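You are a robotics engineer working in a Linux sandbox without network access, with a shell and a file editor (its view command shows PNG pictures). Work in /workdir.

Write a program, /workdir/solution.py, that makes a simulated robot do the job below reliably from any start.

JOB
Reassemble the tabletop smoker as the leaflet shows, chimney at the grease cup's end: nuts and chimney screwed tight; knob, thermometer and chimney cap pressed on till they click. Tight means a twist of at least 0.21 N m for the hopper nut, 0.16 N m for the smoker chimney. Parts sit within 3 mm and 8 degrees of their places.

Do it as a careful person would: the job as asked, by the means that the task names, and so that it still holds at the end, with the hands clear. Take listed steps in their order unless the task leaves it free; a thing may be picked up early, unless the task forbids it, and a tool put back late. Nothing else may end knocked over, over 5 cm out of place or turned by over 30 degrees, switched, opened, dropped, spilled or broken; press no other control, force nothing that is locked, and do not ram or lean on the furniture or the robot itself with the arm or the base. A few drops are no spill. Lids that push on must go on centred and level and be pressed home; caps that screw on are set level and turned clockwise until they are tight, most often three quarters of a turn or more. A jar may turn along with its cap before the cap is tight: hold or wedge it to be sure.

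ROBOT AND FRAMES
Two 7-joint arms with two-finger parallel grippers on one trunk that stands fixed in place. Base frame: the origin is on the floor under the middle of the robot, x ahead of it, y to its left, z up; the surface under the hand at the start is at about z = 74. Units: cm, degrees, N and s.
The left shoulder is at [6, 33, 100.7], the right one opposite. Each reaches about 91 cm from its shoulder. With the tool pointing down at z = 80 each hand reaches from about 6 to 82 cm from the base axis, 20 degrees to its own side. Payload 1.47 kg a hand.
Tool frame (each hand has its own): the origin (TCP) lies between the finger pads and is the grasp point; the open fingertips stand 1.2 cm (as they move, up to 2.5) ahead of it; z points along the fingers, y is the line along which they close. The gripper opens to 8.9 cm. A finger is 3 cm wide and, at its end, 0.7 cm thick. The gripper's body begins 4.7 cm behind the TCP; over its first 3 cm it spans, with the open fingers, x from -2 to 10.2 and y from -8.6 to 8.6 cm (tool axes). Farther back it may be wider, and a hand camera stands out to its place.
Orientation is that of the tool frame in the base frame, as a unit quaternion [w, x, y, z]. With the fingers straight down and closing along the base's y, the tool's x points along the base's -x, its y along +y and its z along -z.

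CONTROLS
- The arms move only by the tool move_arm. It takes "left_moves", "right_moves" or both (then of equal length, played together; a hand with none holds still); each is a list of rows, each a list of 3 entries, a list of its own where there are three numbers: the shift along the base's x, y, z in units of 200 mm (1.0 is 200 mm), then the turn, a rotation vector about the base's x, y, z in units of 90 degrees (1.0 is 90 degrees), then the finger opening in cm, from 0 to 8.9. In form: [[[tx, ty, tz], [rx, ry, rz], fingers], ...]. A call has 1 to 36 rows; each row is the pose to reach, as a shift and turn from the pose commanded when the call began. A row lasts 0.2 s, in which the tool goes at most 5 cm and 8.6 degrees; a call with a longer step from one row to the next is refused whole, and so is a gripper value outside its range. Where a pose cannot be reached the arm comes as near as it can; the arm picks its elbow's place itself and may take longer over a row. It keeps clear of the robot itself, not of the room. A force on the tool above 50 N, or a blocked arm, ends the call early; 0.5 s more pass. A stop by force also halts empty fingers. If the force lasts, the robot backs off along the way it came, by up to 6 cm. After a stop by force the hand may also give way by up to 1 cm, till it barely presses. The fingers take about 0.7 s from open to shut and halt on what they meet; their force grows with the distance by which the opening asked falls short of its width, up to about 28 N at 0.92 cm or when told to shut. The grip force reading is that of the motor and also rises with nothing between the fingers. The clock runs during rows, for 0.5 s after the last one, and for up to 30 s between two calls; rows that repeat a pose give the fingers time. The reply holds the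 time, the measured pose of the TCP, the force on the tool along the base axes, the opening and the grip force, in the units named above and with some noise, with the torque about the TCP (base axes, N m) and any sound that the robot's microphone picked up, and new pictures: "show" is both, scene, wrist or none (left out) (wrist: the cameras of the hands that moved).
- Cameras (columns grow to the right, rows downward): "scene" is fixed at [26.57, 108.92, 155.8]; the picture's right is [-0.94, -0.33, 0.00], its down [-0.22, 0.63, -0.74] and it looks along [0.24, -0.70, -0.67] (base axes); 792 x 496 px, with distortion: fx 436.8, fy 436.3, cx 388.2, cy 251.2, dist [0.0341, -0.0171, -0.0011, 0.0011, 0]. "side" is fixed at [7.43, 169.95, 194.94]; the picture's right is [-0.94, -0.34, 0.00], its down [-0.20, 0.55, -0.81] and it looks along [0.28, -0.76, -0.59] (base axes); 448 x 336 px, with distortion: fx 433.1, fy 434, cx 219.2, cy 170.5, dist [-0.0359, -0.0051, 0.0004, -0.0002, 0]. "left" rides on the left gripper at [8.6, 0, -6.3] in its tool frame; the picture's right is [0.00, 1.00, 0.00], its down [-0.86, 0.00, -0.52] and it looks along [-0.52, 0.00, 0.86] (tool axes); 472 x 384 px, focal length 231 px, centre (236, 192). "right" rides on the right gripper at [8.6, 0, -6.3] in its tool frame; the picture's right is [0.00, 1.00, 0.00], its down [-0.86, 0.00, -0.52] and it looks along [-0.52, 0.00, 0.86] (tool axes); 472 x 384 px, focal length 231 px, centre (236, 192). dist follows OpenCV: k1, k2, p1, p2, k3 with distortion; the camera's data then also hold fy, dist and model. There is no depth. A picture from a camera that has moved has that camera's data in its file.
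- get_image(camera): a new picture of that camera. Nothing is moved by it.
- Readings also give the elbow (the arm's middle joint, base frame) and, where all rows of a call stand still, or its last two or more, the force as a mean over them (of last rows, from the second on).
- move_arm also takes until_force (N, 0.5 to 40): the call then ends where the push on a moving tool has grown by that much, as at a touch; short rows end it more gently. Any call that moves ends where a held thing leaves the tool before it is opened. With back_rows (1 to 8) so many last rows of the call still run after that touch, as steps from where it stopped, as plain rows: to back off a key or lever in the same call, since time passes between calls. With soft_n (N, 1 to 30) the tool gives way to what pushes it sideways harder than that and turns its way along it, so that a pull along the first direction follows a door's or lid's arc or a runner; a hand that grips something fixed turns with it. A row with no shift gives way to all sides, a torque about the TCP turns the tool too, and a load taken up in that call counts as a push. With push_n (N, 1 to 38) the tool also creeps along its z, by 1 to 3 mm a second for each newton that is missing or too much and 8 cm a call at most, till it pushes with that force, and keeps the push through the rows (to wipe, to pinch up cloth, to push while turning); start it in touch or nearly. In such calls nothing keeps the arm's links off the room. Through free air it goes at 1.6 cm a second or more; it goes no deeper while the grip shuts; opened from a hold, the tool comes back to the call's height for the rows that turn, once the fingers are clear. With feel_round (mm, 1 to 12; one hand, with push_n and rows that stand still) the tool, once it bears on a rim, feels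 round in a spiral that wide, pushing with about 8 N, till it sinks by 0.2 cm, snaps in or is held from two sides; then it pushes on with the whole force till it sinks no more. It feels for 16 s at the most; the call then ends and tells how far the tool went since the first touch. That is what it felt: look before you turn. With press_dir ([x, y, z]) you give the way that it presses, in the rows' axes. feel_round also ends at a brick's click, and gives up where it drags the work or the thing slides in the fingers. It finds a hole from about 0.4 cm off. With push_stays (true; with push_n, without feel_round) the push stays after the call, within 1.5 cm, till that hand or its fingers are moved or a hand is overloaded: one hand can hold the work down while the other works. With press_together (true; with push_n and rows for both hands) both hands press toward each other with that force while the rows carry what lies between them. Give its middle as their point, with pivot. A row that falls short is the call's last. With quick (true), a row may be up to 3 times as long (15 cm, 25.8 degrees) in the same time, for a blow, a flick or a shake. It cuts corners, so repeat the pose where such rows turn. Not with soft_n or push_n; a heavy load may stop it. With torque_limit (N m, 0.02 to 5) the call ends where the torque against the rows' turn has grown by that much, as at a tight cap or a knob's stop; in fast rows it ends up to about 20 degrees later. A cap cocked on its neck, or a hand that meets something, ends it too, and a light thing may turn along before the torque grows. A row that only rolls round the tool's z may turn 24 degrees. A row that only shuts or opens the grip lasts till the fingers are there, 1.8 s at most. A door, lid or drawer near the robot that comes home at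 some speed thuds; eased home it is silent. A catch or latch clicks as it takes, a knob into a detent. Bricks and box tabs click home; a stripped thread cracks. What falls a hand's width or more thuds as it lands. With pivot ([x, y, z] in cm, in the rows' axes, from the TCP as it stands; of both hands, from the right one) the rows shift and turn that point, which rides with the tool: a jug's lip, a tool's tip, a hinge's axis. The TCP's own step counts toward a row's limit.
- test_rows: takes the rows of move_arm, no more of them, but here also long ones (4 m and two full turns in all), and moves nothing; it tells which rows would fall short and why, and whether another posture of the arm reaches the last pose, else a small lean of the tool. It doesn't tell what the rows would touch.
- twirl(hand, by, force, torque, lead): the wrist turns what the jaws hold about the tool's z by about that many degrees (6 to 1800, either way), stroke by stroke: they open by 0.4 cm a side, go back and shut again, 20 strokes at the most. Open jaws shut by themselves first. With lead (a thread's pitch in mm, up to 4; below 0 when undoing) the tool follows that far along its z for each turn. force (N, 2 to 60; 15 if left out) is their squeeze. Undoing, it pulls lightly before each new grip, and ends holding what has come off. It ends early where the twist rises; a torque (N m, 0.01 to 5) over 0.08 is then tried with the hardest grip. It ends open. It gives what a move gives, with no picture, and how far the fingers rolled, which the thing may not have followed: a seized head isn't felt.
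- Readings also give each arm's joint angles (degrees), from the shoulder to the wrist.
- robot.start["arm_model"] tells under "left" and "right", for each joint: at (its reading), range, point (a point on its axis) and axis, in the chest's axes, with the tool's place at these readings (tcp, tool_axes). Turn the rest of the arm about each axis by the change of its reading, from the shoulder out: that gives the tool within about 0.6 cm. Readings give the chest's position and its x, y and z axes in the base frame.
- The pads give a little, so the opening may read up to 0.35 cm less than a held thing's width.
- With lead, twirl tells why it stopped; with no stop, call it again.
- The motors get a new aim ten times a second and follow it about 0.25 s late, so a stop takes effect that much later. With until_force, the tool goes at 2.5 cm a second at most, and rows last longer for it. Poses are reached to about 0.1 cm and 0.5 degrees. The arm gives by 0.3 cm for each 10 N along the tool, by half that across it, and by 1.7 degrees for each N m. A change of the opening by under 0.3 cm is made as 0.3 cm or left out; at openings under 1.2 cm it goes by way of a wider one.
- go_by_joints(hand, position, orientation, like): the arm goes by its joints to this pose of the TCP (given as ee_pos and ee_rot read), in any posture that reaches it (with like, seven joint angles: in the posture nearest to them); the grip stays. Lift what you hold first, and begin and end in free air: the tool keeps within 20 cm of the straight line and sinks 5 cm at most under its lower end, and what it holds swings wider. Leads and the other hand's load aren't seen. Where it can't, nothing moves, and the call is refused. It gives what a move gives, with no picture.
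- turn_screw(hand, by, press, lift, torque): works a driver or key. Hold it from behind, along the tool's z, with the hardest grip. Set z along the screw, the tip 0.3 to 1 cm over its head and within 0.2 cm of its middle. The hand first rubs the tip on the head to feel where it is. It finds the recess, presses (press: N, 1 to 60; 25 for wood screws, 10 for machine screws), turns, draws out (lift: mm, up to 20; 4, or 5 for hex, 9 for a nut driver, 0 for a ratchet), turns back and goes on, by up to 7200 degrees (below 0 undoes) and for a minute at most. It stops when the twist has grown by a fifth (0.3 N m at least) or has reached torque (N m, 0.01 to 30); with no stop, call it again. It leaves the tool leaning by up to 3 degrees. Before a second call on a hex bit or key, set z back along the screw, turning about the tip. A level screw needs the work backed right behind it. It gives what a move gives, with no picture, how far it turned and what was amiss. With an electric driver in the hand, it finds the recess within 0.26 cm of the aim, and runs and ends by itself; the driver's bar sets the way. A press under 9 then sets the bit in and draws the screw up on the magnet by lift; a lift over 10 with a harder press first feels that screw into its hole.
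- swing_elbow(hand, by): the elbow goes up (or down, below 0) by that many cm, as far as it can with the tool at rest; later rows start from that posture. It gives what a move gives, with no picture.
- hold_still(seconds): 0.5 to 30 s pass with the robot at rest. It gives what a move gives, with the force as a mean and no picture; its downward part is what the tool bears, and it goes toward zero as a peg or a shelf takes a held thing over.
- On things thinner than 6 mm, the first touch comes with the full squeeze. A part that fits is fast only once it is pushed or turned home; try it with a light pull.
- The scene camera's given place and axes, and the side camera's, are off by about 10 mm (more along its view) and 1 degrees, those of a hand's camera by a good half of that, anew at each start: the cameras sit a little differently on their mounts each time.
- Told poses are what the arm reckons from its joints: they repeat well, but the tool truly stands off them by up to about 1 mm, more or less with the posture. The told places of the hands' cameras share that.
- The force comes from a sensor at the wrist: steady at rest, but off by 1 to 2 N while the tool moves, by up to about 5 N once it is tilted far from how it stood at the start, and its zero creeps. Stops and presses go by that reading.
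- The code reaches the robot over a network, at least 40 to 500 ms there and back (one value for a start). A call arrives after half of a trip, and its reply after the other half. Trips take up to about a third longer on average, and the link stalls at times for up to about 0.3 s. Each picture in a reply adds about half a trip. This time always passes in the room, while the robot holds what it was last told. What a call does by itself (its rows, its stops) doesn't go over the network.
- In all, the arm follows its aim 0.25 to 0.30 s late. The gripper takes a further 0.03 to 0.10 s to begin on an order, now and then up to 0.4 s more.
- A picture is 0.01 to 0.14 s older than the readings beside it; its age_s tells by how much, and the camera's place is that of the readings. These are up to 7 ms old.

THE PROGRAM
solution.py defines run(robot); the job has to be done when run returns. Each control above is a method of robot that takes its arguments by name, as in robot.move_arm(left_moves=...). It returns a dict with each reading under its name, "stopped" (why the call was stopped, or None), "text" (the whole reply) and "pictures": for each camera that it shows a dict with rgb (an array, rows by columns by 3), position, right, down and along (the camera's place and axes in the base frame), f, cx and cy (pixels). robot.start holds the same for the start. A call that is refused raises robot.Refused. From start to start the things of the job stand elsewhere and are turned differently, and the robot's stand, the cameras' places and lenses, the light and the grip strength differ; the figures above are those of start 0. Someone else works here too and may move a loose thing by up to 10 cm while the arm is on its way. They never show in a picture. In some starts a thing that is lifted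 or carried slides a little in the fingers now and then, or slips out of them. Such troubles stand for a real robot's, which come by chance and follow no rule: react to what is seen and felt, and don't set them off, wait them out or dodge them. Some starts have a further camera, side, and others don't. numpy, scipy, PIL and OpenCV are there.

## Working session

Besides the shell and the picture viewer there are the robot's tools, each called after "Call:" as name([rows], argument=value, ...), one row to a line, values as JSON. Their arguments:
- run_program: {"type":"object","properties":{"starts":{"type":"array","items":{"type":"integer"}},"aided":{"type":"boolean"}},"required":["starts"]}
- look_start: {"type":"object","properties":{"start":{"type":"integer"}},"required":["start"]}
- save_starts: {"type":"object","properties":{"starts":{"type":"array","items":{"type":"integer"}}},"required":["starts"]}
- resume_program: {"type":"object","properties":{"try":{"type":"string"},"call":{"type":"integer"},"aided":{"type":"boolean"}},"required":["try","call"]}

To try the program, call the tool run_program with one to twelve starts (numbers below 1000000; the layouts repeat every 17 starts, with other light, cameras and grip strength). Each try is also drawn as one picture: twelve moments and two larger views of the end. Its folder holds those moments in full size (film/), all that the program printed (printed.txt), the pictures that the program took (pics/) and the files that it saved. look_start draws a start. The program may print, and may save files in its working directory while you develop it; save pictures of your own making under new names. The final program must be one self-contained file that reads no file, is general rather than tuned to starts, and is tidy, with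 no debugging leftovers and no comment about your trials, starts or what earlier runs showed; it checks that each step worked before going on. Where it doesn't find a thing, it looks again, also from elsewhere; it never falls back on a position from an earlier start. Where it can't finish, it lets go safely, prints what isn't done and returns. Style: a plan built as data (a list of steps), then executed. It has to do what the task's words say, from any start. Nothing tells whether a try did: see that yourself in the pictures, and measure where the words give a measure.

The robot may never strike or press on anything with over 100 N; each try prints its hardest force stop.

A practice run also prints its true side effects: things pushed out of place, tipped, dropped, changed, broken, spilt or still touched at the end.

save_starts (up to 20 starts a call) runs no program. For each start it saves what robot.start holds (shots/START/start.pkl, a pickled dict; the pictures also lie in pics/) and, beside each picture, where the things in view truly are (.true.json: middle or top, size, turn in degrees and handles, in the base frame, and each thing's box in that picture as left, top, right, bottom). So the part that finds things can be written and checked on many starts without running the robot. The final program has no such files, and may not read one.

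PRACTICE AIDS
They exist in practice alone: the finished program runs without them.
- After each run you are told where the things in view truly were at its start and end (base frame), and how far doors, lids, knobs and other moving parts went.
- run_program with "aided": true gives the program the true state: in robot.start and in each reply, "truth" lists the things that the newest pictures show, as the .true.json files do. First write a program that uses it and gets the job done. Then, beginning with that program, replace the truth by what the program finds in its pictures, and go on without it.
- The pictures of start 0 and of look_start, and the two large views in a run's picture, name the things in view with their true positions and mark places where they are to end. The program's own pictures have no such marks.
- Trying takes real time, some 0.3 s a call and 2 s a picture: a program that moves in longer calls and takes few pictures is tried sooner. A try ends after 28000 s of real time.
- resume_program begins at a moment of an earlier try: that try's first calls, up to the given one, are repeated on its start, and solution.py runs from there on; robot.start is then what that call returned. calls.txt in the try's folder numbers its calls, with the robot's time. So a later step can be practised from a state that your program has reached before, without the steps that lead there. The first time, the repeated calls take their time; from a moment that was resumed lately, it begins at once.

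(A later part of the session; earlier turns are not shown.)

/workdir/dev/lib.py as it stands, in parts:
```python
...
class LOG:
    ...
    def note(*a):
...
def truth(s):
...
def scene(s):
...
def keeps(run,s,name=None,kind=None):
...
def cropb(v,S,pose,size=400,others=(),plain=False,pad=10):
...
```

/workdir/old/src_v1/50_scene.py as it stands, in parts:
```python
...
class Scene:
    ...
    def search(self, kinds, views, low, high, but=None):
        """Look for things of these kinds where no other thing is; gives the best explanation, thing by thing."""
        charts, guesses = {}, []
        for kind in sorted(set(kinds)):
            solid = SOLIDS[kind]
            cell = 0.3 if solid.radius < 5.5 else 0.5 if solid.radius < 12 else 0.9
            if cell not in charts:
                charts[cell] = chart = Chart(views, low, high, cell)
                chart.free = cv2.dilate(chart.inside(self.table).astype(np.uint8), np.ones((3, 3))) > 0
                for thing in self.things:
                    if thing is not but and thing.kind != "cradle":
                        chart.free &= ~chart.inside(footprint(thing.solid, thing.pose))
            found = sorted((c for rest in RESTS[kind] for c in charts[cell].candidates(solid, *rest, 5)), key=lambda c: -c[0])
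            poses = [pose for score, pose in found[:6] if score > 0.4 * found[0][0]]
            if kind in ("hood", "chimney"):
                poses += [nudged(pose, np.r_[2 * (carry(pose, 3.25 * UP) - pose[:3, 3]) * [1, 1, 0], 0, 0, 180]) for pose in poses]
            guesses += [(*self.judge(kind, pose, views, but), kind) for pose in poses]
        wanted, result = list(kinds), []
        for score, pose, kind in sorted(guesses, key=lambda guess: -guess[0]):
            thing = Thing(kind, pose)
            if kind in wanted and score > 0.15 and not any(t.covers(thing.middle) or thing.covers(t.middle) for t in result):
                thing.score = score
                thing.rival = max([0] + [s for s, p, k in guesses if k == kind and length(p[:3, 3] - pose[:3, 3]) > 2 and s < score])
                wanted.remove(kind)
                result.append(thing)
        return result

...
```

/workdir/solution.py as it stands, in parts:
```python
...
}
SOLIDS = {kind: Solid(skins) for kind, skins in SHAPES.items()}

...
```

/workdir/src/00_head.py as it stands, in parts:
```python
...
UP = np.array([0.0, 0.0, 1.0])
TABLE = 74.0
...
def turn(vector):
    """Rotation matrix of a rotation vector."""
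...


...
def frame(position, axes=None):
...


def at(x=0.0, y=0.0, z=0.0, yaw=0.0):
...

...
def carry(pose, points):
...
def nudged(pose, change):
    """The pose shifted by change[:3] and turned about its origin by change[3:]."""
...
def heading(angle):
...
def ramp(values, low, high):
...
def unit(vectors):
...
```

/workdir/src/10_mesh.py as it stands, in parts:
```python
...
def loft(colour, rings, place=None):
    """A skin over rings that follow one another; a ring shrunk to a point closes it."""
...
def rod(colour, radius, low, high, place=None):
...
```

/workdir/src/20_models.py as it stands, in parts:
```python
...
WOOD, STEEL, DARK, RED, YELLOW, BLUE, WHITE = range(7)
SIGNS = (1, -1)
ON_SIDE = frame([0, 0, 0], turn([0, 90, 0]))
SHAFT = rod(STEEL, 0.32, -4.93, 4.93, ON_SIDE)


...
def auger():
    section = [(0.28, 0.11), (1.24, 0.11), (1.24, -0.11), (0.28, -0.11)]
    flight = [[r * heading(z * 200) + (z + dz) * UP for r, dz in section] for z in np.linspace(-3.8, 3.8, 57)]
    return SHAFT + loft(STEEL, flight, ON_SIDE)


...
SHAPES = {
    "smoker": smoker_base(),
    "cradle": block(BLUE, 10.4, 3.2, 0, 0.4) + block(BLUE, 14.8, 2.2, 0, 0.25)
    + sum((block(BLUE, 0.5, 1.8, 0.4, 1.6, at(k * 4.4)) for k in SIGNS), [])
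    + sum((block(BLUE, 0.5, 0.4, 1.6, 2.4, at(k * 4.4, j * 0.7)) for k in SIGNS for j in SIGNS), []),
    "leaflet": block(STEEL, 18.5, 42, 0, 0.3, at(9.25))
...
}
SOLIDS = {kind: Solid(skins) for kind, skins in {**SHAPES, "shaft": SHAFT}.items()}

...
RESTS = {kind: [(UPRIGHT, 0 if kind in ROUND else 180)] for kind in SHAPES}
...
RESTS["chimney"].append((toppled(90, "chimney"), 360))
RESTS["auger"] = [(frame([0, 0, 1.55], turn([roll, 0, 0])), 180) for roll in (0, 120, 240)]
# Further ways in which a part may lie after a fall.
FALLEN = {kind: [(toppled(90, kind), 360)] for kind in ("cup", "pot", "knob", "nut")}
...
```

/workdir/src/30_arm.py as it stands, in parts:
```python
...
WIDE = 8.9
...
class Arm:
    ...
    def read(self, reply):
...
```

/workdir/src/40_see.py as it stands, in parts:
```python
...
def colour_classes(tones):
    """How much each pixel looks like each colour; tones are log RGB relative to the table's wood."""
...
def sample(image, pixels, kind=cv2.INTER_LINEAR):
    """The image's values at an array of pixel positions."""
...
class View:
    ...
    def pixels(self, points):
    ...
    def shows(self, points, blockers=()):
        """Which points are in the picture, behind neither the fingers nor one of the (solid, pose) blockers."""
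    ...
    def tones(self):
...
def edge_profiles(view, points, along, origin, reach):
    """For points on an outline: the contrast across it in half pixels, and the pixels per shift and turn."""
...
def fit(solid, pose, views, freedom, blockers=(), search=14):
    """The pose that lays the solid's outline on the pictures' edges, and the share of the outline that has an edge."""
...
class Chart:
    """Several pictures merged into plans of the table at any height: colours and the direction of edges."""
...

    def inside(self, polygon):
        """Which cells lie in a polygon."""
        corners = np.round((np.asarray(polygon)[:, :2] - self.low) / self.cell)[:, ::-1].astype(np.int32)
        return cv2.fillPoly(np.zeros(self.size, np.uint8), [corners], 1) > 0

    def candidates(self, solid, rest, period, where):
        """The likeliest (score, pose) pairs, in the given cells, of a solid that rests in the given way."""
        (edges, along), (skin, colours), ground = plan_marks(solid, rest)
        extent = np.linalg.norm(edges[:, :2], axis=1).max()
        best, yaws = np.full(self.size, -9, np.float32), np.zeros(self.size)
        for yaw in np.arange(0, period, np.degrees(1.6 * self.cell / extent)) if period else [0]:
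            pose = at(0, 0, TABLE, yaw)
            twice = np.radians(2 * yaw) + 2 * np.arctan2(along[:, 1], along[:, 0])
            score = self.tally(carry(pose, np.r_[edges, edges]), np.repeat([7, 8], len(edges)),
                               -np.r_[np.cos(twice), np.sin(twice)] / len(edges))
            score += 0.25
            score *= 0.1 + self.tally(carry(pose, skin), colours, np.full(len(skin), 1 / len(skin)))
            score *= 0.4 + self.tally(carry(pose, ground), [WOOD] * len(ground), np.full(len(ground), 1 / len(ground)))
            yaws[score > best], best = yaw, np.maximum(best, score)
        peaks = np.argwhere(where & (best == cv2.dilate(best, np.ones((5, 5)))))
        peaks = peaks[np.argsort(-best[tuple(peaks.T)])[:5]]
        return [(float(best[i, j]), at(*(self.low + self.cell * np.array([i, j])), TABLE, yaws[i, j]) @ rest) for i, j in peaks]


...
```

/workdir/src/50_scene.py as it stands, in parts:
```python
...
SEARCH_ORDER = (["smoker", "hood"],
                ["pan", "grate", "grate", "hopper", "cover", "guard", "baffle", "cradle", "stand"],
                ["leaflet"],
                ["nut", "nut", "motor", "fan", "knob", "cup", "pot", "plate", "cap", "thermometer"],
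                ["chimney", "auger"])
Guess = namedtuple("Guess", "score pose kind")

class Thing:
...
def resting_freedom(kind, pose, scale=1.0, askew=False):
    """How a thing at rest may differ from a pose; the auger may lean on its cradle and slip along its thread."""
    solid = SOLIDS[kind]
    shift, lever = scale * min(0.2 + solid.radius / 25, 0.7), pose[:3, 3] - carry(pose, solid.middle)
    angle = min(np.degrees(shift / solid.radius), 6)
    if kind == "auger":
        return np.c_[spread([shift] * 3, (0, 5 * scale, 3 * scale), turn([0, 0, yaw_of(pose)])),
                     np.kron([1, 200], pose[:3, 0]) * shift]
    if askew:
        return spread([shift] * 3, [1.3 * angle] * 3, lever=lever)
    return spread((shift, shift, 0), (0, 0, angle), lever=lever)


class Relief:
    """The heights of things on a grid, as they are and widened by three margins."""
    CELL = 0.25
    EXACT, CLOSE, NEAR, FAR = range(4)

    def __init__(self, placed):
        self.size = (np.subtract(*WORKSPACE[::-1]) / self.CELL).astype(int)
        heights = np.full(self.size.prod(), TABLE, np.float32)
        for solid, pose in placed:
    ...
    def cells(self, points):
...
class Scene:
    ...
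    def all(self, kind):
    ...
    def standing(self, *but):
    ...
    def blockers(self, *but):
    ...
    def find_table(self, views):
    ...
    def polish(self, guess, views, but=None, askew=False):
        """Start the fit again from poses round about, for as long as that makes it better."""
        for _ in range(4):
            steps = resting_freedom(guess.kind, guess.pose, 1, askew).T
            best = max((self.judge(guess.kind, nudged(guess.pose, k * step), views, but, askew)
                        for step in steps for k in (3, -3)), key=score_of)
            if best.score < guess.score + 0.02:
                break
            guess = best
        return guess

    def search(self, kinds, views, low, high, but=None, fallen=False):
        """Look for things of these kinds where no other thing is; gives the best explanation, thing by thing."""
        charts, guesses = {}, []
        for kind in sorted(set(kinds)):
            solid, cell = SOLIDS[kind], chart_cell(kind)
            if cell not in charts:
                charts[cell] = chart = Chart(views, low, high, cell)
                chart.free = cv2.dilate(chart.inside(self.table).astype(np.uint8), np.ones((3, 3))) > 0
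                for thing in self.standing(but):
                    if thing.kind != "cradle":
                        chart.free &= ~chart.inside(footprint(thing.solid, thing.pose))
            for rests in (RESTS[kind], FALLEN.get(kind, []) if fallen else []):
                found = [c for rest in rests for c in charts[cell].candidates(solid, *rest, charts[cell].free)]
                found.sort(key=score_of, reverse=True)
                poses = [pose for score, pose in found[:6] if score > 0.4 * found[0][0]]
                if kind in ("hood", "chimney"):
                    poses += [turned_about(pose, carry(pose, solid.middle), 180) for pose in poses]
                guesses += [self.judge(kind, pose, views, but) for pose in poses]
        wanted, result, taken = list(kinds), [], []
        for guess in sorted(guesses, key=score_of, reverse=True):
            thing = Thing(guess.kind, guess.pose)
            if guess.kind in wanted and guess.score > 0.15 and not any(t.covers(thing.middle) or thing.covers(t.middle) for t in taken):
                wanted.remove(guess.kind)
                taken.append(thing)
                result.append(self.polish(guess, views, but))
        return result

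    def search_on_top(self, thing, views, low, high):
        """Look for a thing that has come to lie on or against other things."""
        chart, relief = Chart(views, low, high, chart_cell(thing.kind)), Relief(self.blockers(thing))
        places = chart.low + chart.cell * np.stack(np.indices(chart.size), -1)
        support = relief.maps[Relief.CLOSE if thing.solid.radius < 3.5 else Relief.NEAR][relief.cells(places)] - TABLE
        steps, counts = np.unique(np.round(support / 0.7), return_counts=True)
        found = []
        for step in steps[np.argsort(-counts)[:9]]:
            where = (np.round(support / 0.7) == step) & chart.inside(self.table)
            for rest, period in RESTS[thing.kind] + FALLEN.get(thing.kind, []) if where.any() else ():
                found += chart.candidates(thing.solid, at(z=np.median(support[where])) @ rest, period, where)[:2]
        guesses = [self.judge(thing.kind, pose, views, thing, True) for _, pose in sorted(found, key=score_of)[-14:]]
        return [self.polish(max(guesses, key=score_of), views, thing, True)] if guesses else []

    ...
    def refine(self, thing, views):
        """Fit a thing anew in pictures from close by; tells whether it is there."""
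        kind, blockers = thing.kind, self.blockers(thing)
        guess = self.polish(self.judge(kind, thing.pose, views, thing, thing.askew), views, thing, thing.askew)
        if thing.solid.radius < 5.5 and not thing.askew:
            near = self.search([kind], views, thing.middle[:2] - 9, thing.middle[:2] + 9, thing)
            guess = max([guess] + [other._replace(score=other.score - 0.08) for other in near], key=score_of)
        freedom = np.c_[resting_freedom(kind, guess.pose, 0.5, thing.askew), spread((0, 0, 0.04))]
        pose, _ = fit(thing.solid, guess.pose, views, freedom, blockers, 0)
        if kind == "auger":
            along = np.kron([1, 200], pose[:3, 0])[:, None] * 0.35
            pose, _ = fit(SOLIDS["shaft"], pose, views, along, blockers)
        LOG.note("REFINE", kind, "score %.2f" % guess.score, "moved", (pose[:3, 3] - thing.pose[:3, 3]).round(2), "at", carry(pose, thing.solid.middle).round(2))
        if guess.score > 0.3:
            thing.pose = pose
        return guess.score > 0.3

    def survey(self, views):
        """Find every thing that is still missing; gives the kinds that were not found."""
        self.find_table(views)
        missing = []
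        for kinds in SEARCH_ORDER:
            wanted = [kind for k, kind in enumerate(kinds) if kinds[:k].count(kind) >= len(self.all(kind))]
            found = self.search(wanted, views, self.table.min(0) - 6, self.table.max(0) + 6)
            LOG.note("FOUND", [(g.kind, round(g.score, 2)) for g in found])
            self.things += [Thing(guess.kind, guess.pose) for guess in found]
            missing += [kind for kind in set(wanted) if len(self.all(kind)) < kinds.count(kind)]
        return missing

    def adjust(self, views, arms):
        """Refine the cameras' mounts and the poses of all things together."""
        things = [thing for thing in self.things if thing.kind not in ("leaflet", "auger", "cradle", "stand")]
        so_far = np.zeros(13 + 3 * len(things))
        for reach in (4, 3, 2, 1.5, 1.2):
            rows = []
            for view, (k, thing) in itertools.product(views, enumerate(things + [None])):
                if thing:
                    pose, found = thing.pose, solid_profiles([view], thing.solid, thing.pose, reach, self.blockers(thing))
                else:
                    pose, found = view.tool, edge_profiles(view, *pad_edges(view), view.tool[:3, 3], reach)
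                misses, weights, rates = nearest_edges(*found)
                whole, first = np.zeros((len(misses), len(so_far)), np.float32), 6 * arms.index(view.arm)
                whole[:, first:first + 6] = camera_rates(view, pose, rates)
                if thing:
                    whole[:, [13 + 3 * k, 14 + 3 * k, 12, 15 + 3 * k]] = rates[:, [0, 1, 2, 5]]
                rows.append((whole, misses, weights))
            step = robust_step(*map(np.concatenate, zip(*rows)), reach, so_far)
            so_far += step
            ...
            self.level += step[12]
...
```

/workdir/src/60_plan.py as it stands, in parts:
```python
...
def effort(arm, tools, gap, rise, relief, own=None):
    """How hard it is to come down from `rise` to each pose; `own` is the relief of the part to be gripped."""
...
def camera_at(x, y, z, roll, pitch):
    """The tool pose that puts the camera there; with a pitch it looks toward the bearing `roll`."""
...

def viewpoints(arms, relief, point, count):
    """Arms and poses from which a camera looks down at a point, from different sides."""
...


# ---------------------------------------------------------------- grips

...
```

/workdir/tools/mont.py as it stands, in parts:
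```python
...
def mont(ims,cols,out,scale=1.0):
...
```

View /workdir/v/a.png

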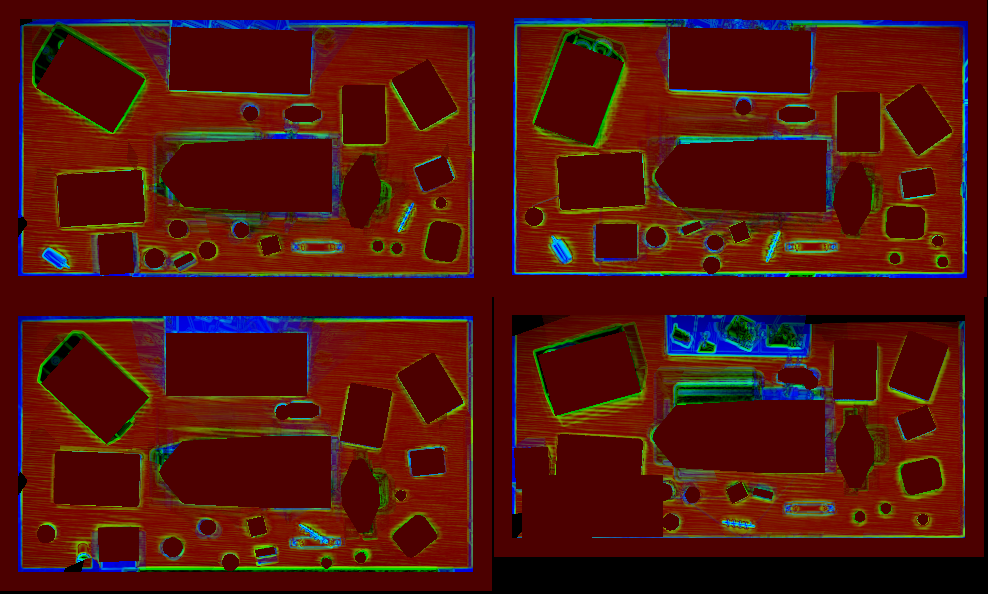

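```bash
cd /workdir; python - <<'EOF'
p='/workdir/src/40_see.py'; s=open(p).read()
s=s.replace('''        peaks = np.argwhere(where & (best == cv2.dilate(best, np.ones((5, 5)))))
        peaks = peaks[np.argsort(-best[tuple(peaks.T)])[:5]]''','''        apart = np.ones((5 + 2 * int(min(extent, 5) / 3 / self.cell),) * 2)
        peaks = np.argwhere(where & (best == cv2.dilate(best * where, apart)))
        peaks = peaks[np.argsort(-best[tuple(peaks.T)])[:7]]''')
open(p,'w').write(s)
p='/workdir/src/20_models.py'; s=open(p).read()
s=s.replace('''RESTS["auger"] = [(frame([0, 0, 1.55], turn([roll, 0, 0])), 180) for roll in (0, 120, 240)]''','''RESTS["auger"] = [(at(z=1.3), 180)]''')
s=s.replace('''SHAFT = rod(STEEL, 0.32, -4.93, 4.93, ON_SIDE)
''','')
s=s.replace('return SHAFT + loft(STEEL, flight, ON_SIDE)','return rod(STEEL, 0.32, -4.93, 4.93, ON_SIDE) + loft(STEEL, flight, ON_SIDE)')
s=s.replace('for kind, skins in {**SHAPES, "shaft": SHAFT}.items()}','for kind, skins in SHAPES.items()}')
open(p,'w').write(s)
p='/workdir/src/50_scene.py'; s=open(p).read()
s=s.replace('''"thermometer"],
                ["chimney", "auger"])''','''"thermometer", "chimney"],
                ["auger"])''')
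s=s.replace('''                found = [c for rest in rests for c in charts[cell].candidates(solid, *rest, charts[cell].free)]
                found.sort(key=score_of, reverse=True)
                poses = [pose for score, pose in found[:6] if score > 0.4 * found[0][0]]
''','''                found = charts[cell].candidates(solid, rest, period, charts[cell].free)
                poses = [pose for score, pose in found if score > 0.4 * found[0][0]]
''').replace('''            for rests in (RESTS[kind], FALLEN.get(kind, []) if fallen else []):
''','''            for rest, period in RESTS[kind] + FALLEN.get(kind, []) * fallen:
''').replace('''if kind in ("hood", "chimney"):''','''if period == 360 and kind in ("hood", "chimney", "cup", "pot"):''')
s=s.replace('''        wanted, result, taken = list(kinds), [], []
''','''        wanted, result = list(kinds), []
        taken = [thing for thing in self.standing(but) if thing.kind not in ("cradle", "stand")]
''')
s=s.replace('''            along = np.kron([1, 200], pose[:3, 0])[:, None] * 0.35
            pose, _ = fit(SOLIDS["shaft"], pose, views, along, blockers)
''','''            pose = between_ends(pose, views, blockers)
''')
s=s.replace('''class Relief:''','''def between_ends(pose, views, blockers):
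    """The auger's pose, screwed along its thread to where the pictures show the ends of its shaft."""
    def contrast(shift):
        total = 0.0
        for view, k in itertools.product(views, SIGNS):
            end, outward = carry(pose, [shift + 4.93 * k, 0, 0]), k * pose[:3, 0]
            side = unit(np.cross(outward, end - view.eye))
            points = end + 0.32 * unit(np.cross(side, outward)) * np.sign(np.cross(side, outward) @ (end - view.eye)) * np.sign(outward @ (view.eye - end)) * -1
            points = points + np.outer([-0.15, 0, 0.15], side)
            if view.shows(points, blockers).all():
                steps = edge_profiles(view, points, np.tile(side, (3, 1)), end, 0.5)[0][:, 1]
                total += (steps / (steps + 0.1)).mean()
        return total

    return nudged(pose, np.kron([1, 200], pose[:3, 0]) * max(np.arange(-2.2, 2.2, 0.04), key=contrast))


class Relief:''')
s=s.replace('''    def survey(self, views):
        """Find every thing that is still missing; gives the kinds that were not found."""
        self.find_table(views)
        missing = []
        for kinds in SEARCH_ORDER:
            wanted = [kind for k, kind in enumerate(kinds) if kinds[:k].count(kind) >= len(self.all(kind))]
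            found = self.search(wanted, views, self.table.min(0) - 6, self.table.max(0) + 6)
            LOG.note("FOUND", [(g.kind, round(g.score, 2)) for g in found])
            self.things += [Thing(guess.kind, guess.pose) for guess in found]
            missing += [kind for kind in set(wanted) if len(self.all(kind)) < kinds.count(kind)]
        return missing
''','''    def survey(self, views):
        """Find all things afresh; tells whether the smoker and every part were seen well."""
        self.find_table(views)
        self.things, doubts = [], 0
        for kinds in SEARCH_ORDER:
            found = self.search(kinds, views, self.table.min(0) - 6, self.table.max(0) + 6)
            LOG.note("FOUND", [(g.kind, round(g.score, 2)) for g in found])
            self.things += [Thing(guess.kind, guess.pose) for guess in found]
            doubts += sum(kind not in FIXTURES for kind in kinds)
            doubts -= sum(guess.kind not in FIXTURES and guess.score > 0.29 for guess in found)
        return not doubts

    def blind_spot(self, views, low, high, tried):
        """The place on the table, within the bounds, that the pictures show worst."""
        chart, relief = Chart([], low, high, 3.0), Relief(self.blockers())
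        places = chart.places().reshape(-1, 2)
        points = np.c_[places, relief.maps[Relief.EXACT][relief.cells(places)] + 0.5]
        shown = np.zeros(len(points))
        for view in views:
            shown += view.shows(points, self.blockers()) * unit(view.eye - points)[:, 2] ** 4
        for point in tried:
            shown += ramp(np.linalg.norm(points - point, axis=1), 12, 4)
        need = np.exp(-2 * shown).reshape(chart.size) * chart.inside(self.table) * (points[:, 2] < TABLE + 22).reshape(chart.size)
        return points[cv2.GaussianBlur(need, (0, 0), 1.7, borderType=cv2.BORDER_CONSTANT).argmax()]
''')
s=s.replace('''Guess = namedtuple''','''FIXTURES = ("leaflet", "cradle", "stand")
Guess = namedtuple''')
s=s.replace('''        places = chart.low + chart.cell * np.stack(np.indices(chart.size), -1)
        support = relief.maps[Relief.CLOSE if thing.solid.radius < 3.5 else Relief.NEAR][relief.cells(places)] - TABLE''','''        support = relief.maps[Relief.CLOSE if thing.solid.radius < 3.5 else Relief.NEAR][relief.cells(chart.places())] - TABLE''')
s=s.replace('''if thing.kind not in ("leaflet", "auger", "cradle", "stand")]''','''if thing.kind not in FIXTURES + ("auger",)]''')
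open(p,'w').write(s)
p='/workdir/src/40_see.py'; s=open(p).read()
s=s.replace('''    def inside(self, polygon):''','''    def places(self):
        return self.low + self.cell * np.stack(np.indices(self.size), -1)

    def inside(self, polygon):''')
open(p,'w').write(s)
p='/workdir/src/60_plan.py'; s=open(p).read()
a=s.index('def viewpoints('); b=s.index('# ---------------------------------------------------------------- grips')
s=s[:a]+'''def viewpoint(arms, relief, point, views):
    """An arm and a pose from which its camera looks down at a point, from another side than in these views."""
    aims = np.array(list(itertools.product(range(0, 360, 20), (0, 12, 24, 36, 48), (26, 32, 40))))
    eyes = np.array([point + distance * turn([0, 0, roll]) @ turn([0, -pitch, 0]) @ UP for roll, pitch, distance in aims])
    tools = np.array([camera_at(*eye, roll, pitch) for eye, (roll, pitch, _) in zip(eyes, aims)])
    costs = np.array([effort(arm, tools, WIDE, 0, relief) + 2 * arm.parked for arm in arms]) + (aims[:, 1] + aims[:, 2]) / 8
    costs += sum(6 * ramp(np.linalg.norm(eyes - view.eye, axis=1), 12, 0) for view in views)
    k, n = np.unravel_index(costs.argmin(), costs.shape)
    return arms[k], tools[n] if np.isfinite(costs[k, n]) else None


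'''+s[b:]
open(p,'w').write(s)
EOF
cat > dev/t.py <<'EOF'
from dev.lib import *
ims=[]
for s in (1,4,5,9,10):
  for K in keeps('012',s,'take','auger')[:1]:
    o=[o for o in truth(s) if KIND[o['name']]=='auger'][0]; c=np.array(o['centre']); ax=heading(o['yaw']); P0=K.thing.pose; out=[]
    for d in (-1.8,-.9,0,.6,1.8):
        K.thing.pose=nudged(P0,np.kron([1,200],P0[:3,0])*d); t=time.time(); K.scene.refine(K.thing,K.views); e=K.thing.pose[:3,3]-c
        out.append('%.2f/%.2f/%.2f'%(e@ax,e@np.cross(UP,ax),e[2]))
    print(s,out,'%.1fs'%(time.time()-t),LOG.notes[-1][2])
    ims+=[cropb(v,K.thing.solid,K.thing.pose,330) for v in K.views]
mont(ims[:6],3,'v/a.png')
EOF
python -m dev.t
```

```text
1 ['-0.10/-0.05/0.05', '-2.49/-0.05/0.05', '-0.08/-0.05/0.06', '-2.49/-0.05/0.06', '-0.14/-0.05/0.05'] 8.1s score 0.40
4 ['0.09/-0.12/0.05', '0.10/-0.12/0.04', '0.11/-0.12/0.05', '0.08/-0.12/0.04', '0.11/-0.11/0.04'] 3.7s score 0.55
5 ['-2.56/-0.09/0.02', '-2.56/-0.09/0.02', '-2.43/-0.09/0.01', '-0.00/-0.05/-0.16', '-2.45/-0.08/0.01'] 6.6s score 0.48
9 ['-2.26/0.01/-0.07', '-2.29/0.01/-0.06', '-2.27/0.01/-0.07', '-2.26/0.01/-0.07', '-2.25/0.00/-0.07'] 7.5s score 0.63
10 ['-0.02/-0.08/-0.03', '-0.02/-0.08/-0.02', '0.00/-0.08/-0.02', '-0.02/-0.08/-0.02', '-0.00/-0.08/-0.02'] 4.2s score 0.60
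```

```bash
cd /workdir; python - <<'EOF'
p='/workdir/src/50_scene.py'; s=open(p).read()
a=s.index('def between_ends('); b=s.index('class Relief:')
s=s[:a]+'''def between_ends(pose, views, blockers):
    """The auger's pose, screwed along its thread to where the pictures show the ends of its shaft."""
    shifts, window = np.arange(-3, 3, 0.02), np.r_[np.linspace(0.2, 1, 30), np.linspace(-1, -0.2, 30)]
    steps = np.zeros(len(shifts))
    for view, k in itertools.product(views, SIGNS):
        end, axis = carry(pose, [4.93 * k, 0, 0]), pose[:3, 0]
        sight = end - view.eye
        points = end - 0.3 * np.sign(k * axis @ sight) * unit(sight - axis * (axis @ sight)) + shifts[:, None] * axis
        steel = colour_classes(sample(view.tones(), view.pixels(points)))[:, STEEL]
        seen = np.convolve(view.shows(points, blockers), np.ones(len(window)), "same") == len(window)
        steps += k * seen * np.convolve(steel, window[::-1], "same")
    return nudged(pose, np.kron([1, 200], pose[:3, 0]) * shifts[(steps - 0.5 * np.abs(shifts)).argmax()])


'''+s[b:]
s=s.replace('''        if kind == "auger":
            pose = between_ends''','''        if kind == "auger" and not thing.askew:
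            pose = between_ends''')
s=s.replace('''        for _ in range(4):
            steps = resting''','''        for _ in range(4 if guess.score < 0.6 else 0):
            steps = resting''')
open(p,'w').write(s)
EOF
python -m dev.t
```

```text
1 ['0.00/-0.05/0.05', '0.01/-0.05/0.05', '-0.00/-0.05/0.06', '0.01/-0.06/0.06', '0.00/-0.05/0.05'] 7.7s score 0.40
4 ['0.03/-0.12/0.05', '0.04/-0.12/0.04', '0.03/-0.12/0.04', '0.02/-0.12/0.04', '0.03/-0.11/0.04'] 3.4s score 0.55
5 ['0.01/-0.04/-0.16', '0.01/-0.04/-0.16', '0.01/-0.05/-0.16', '0.02/-0.05/-0.16', '0.00/-0.05/-0.16'] 6.4s score 0.48
9 ['0.04/-0.00/-0.07', '0.03/-0.00/-0.07', '0.03/-0.00/-0.07', '0.04/-0.00/-0.07', '0.03/-0.00/-0.07'] 5.9s score 0.63
10 ['-0.00/-0.08/-0.03', '-0.00/-0.08/-0.02', '0.00/-0.08/-0.02', '0.00/-0.08/-0.02', '-0.00/-0.08/-0.02'] 4.3s score 0.60
```

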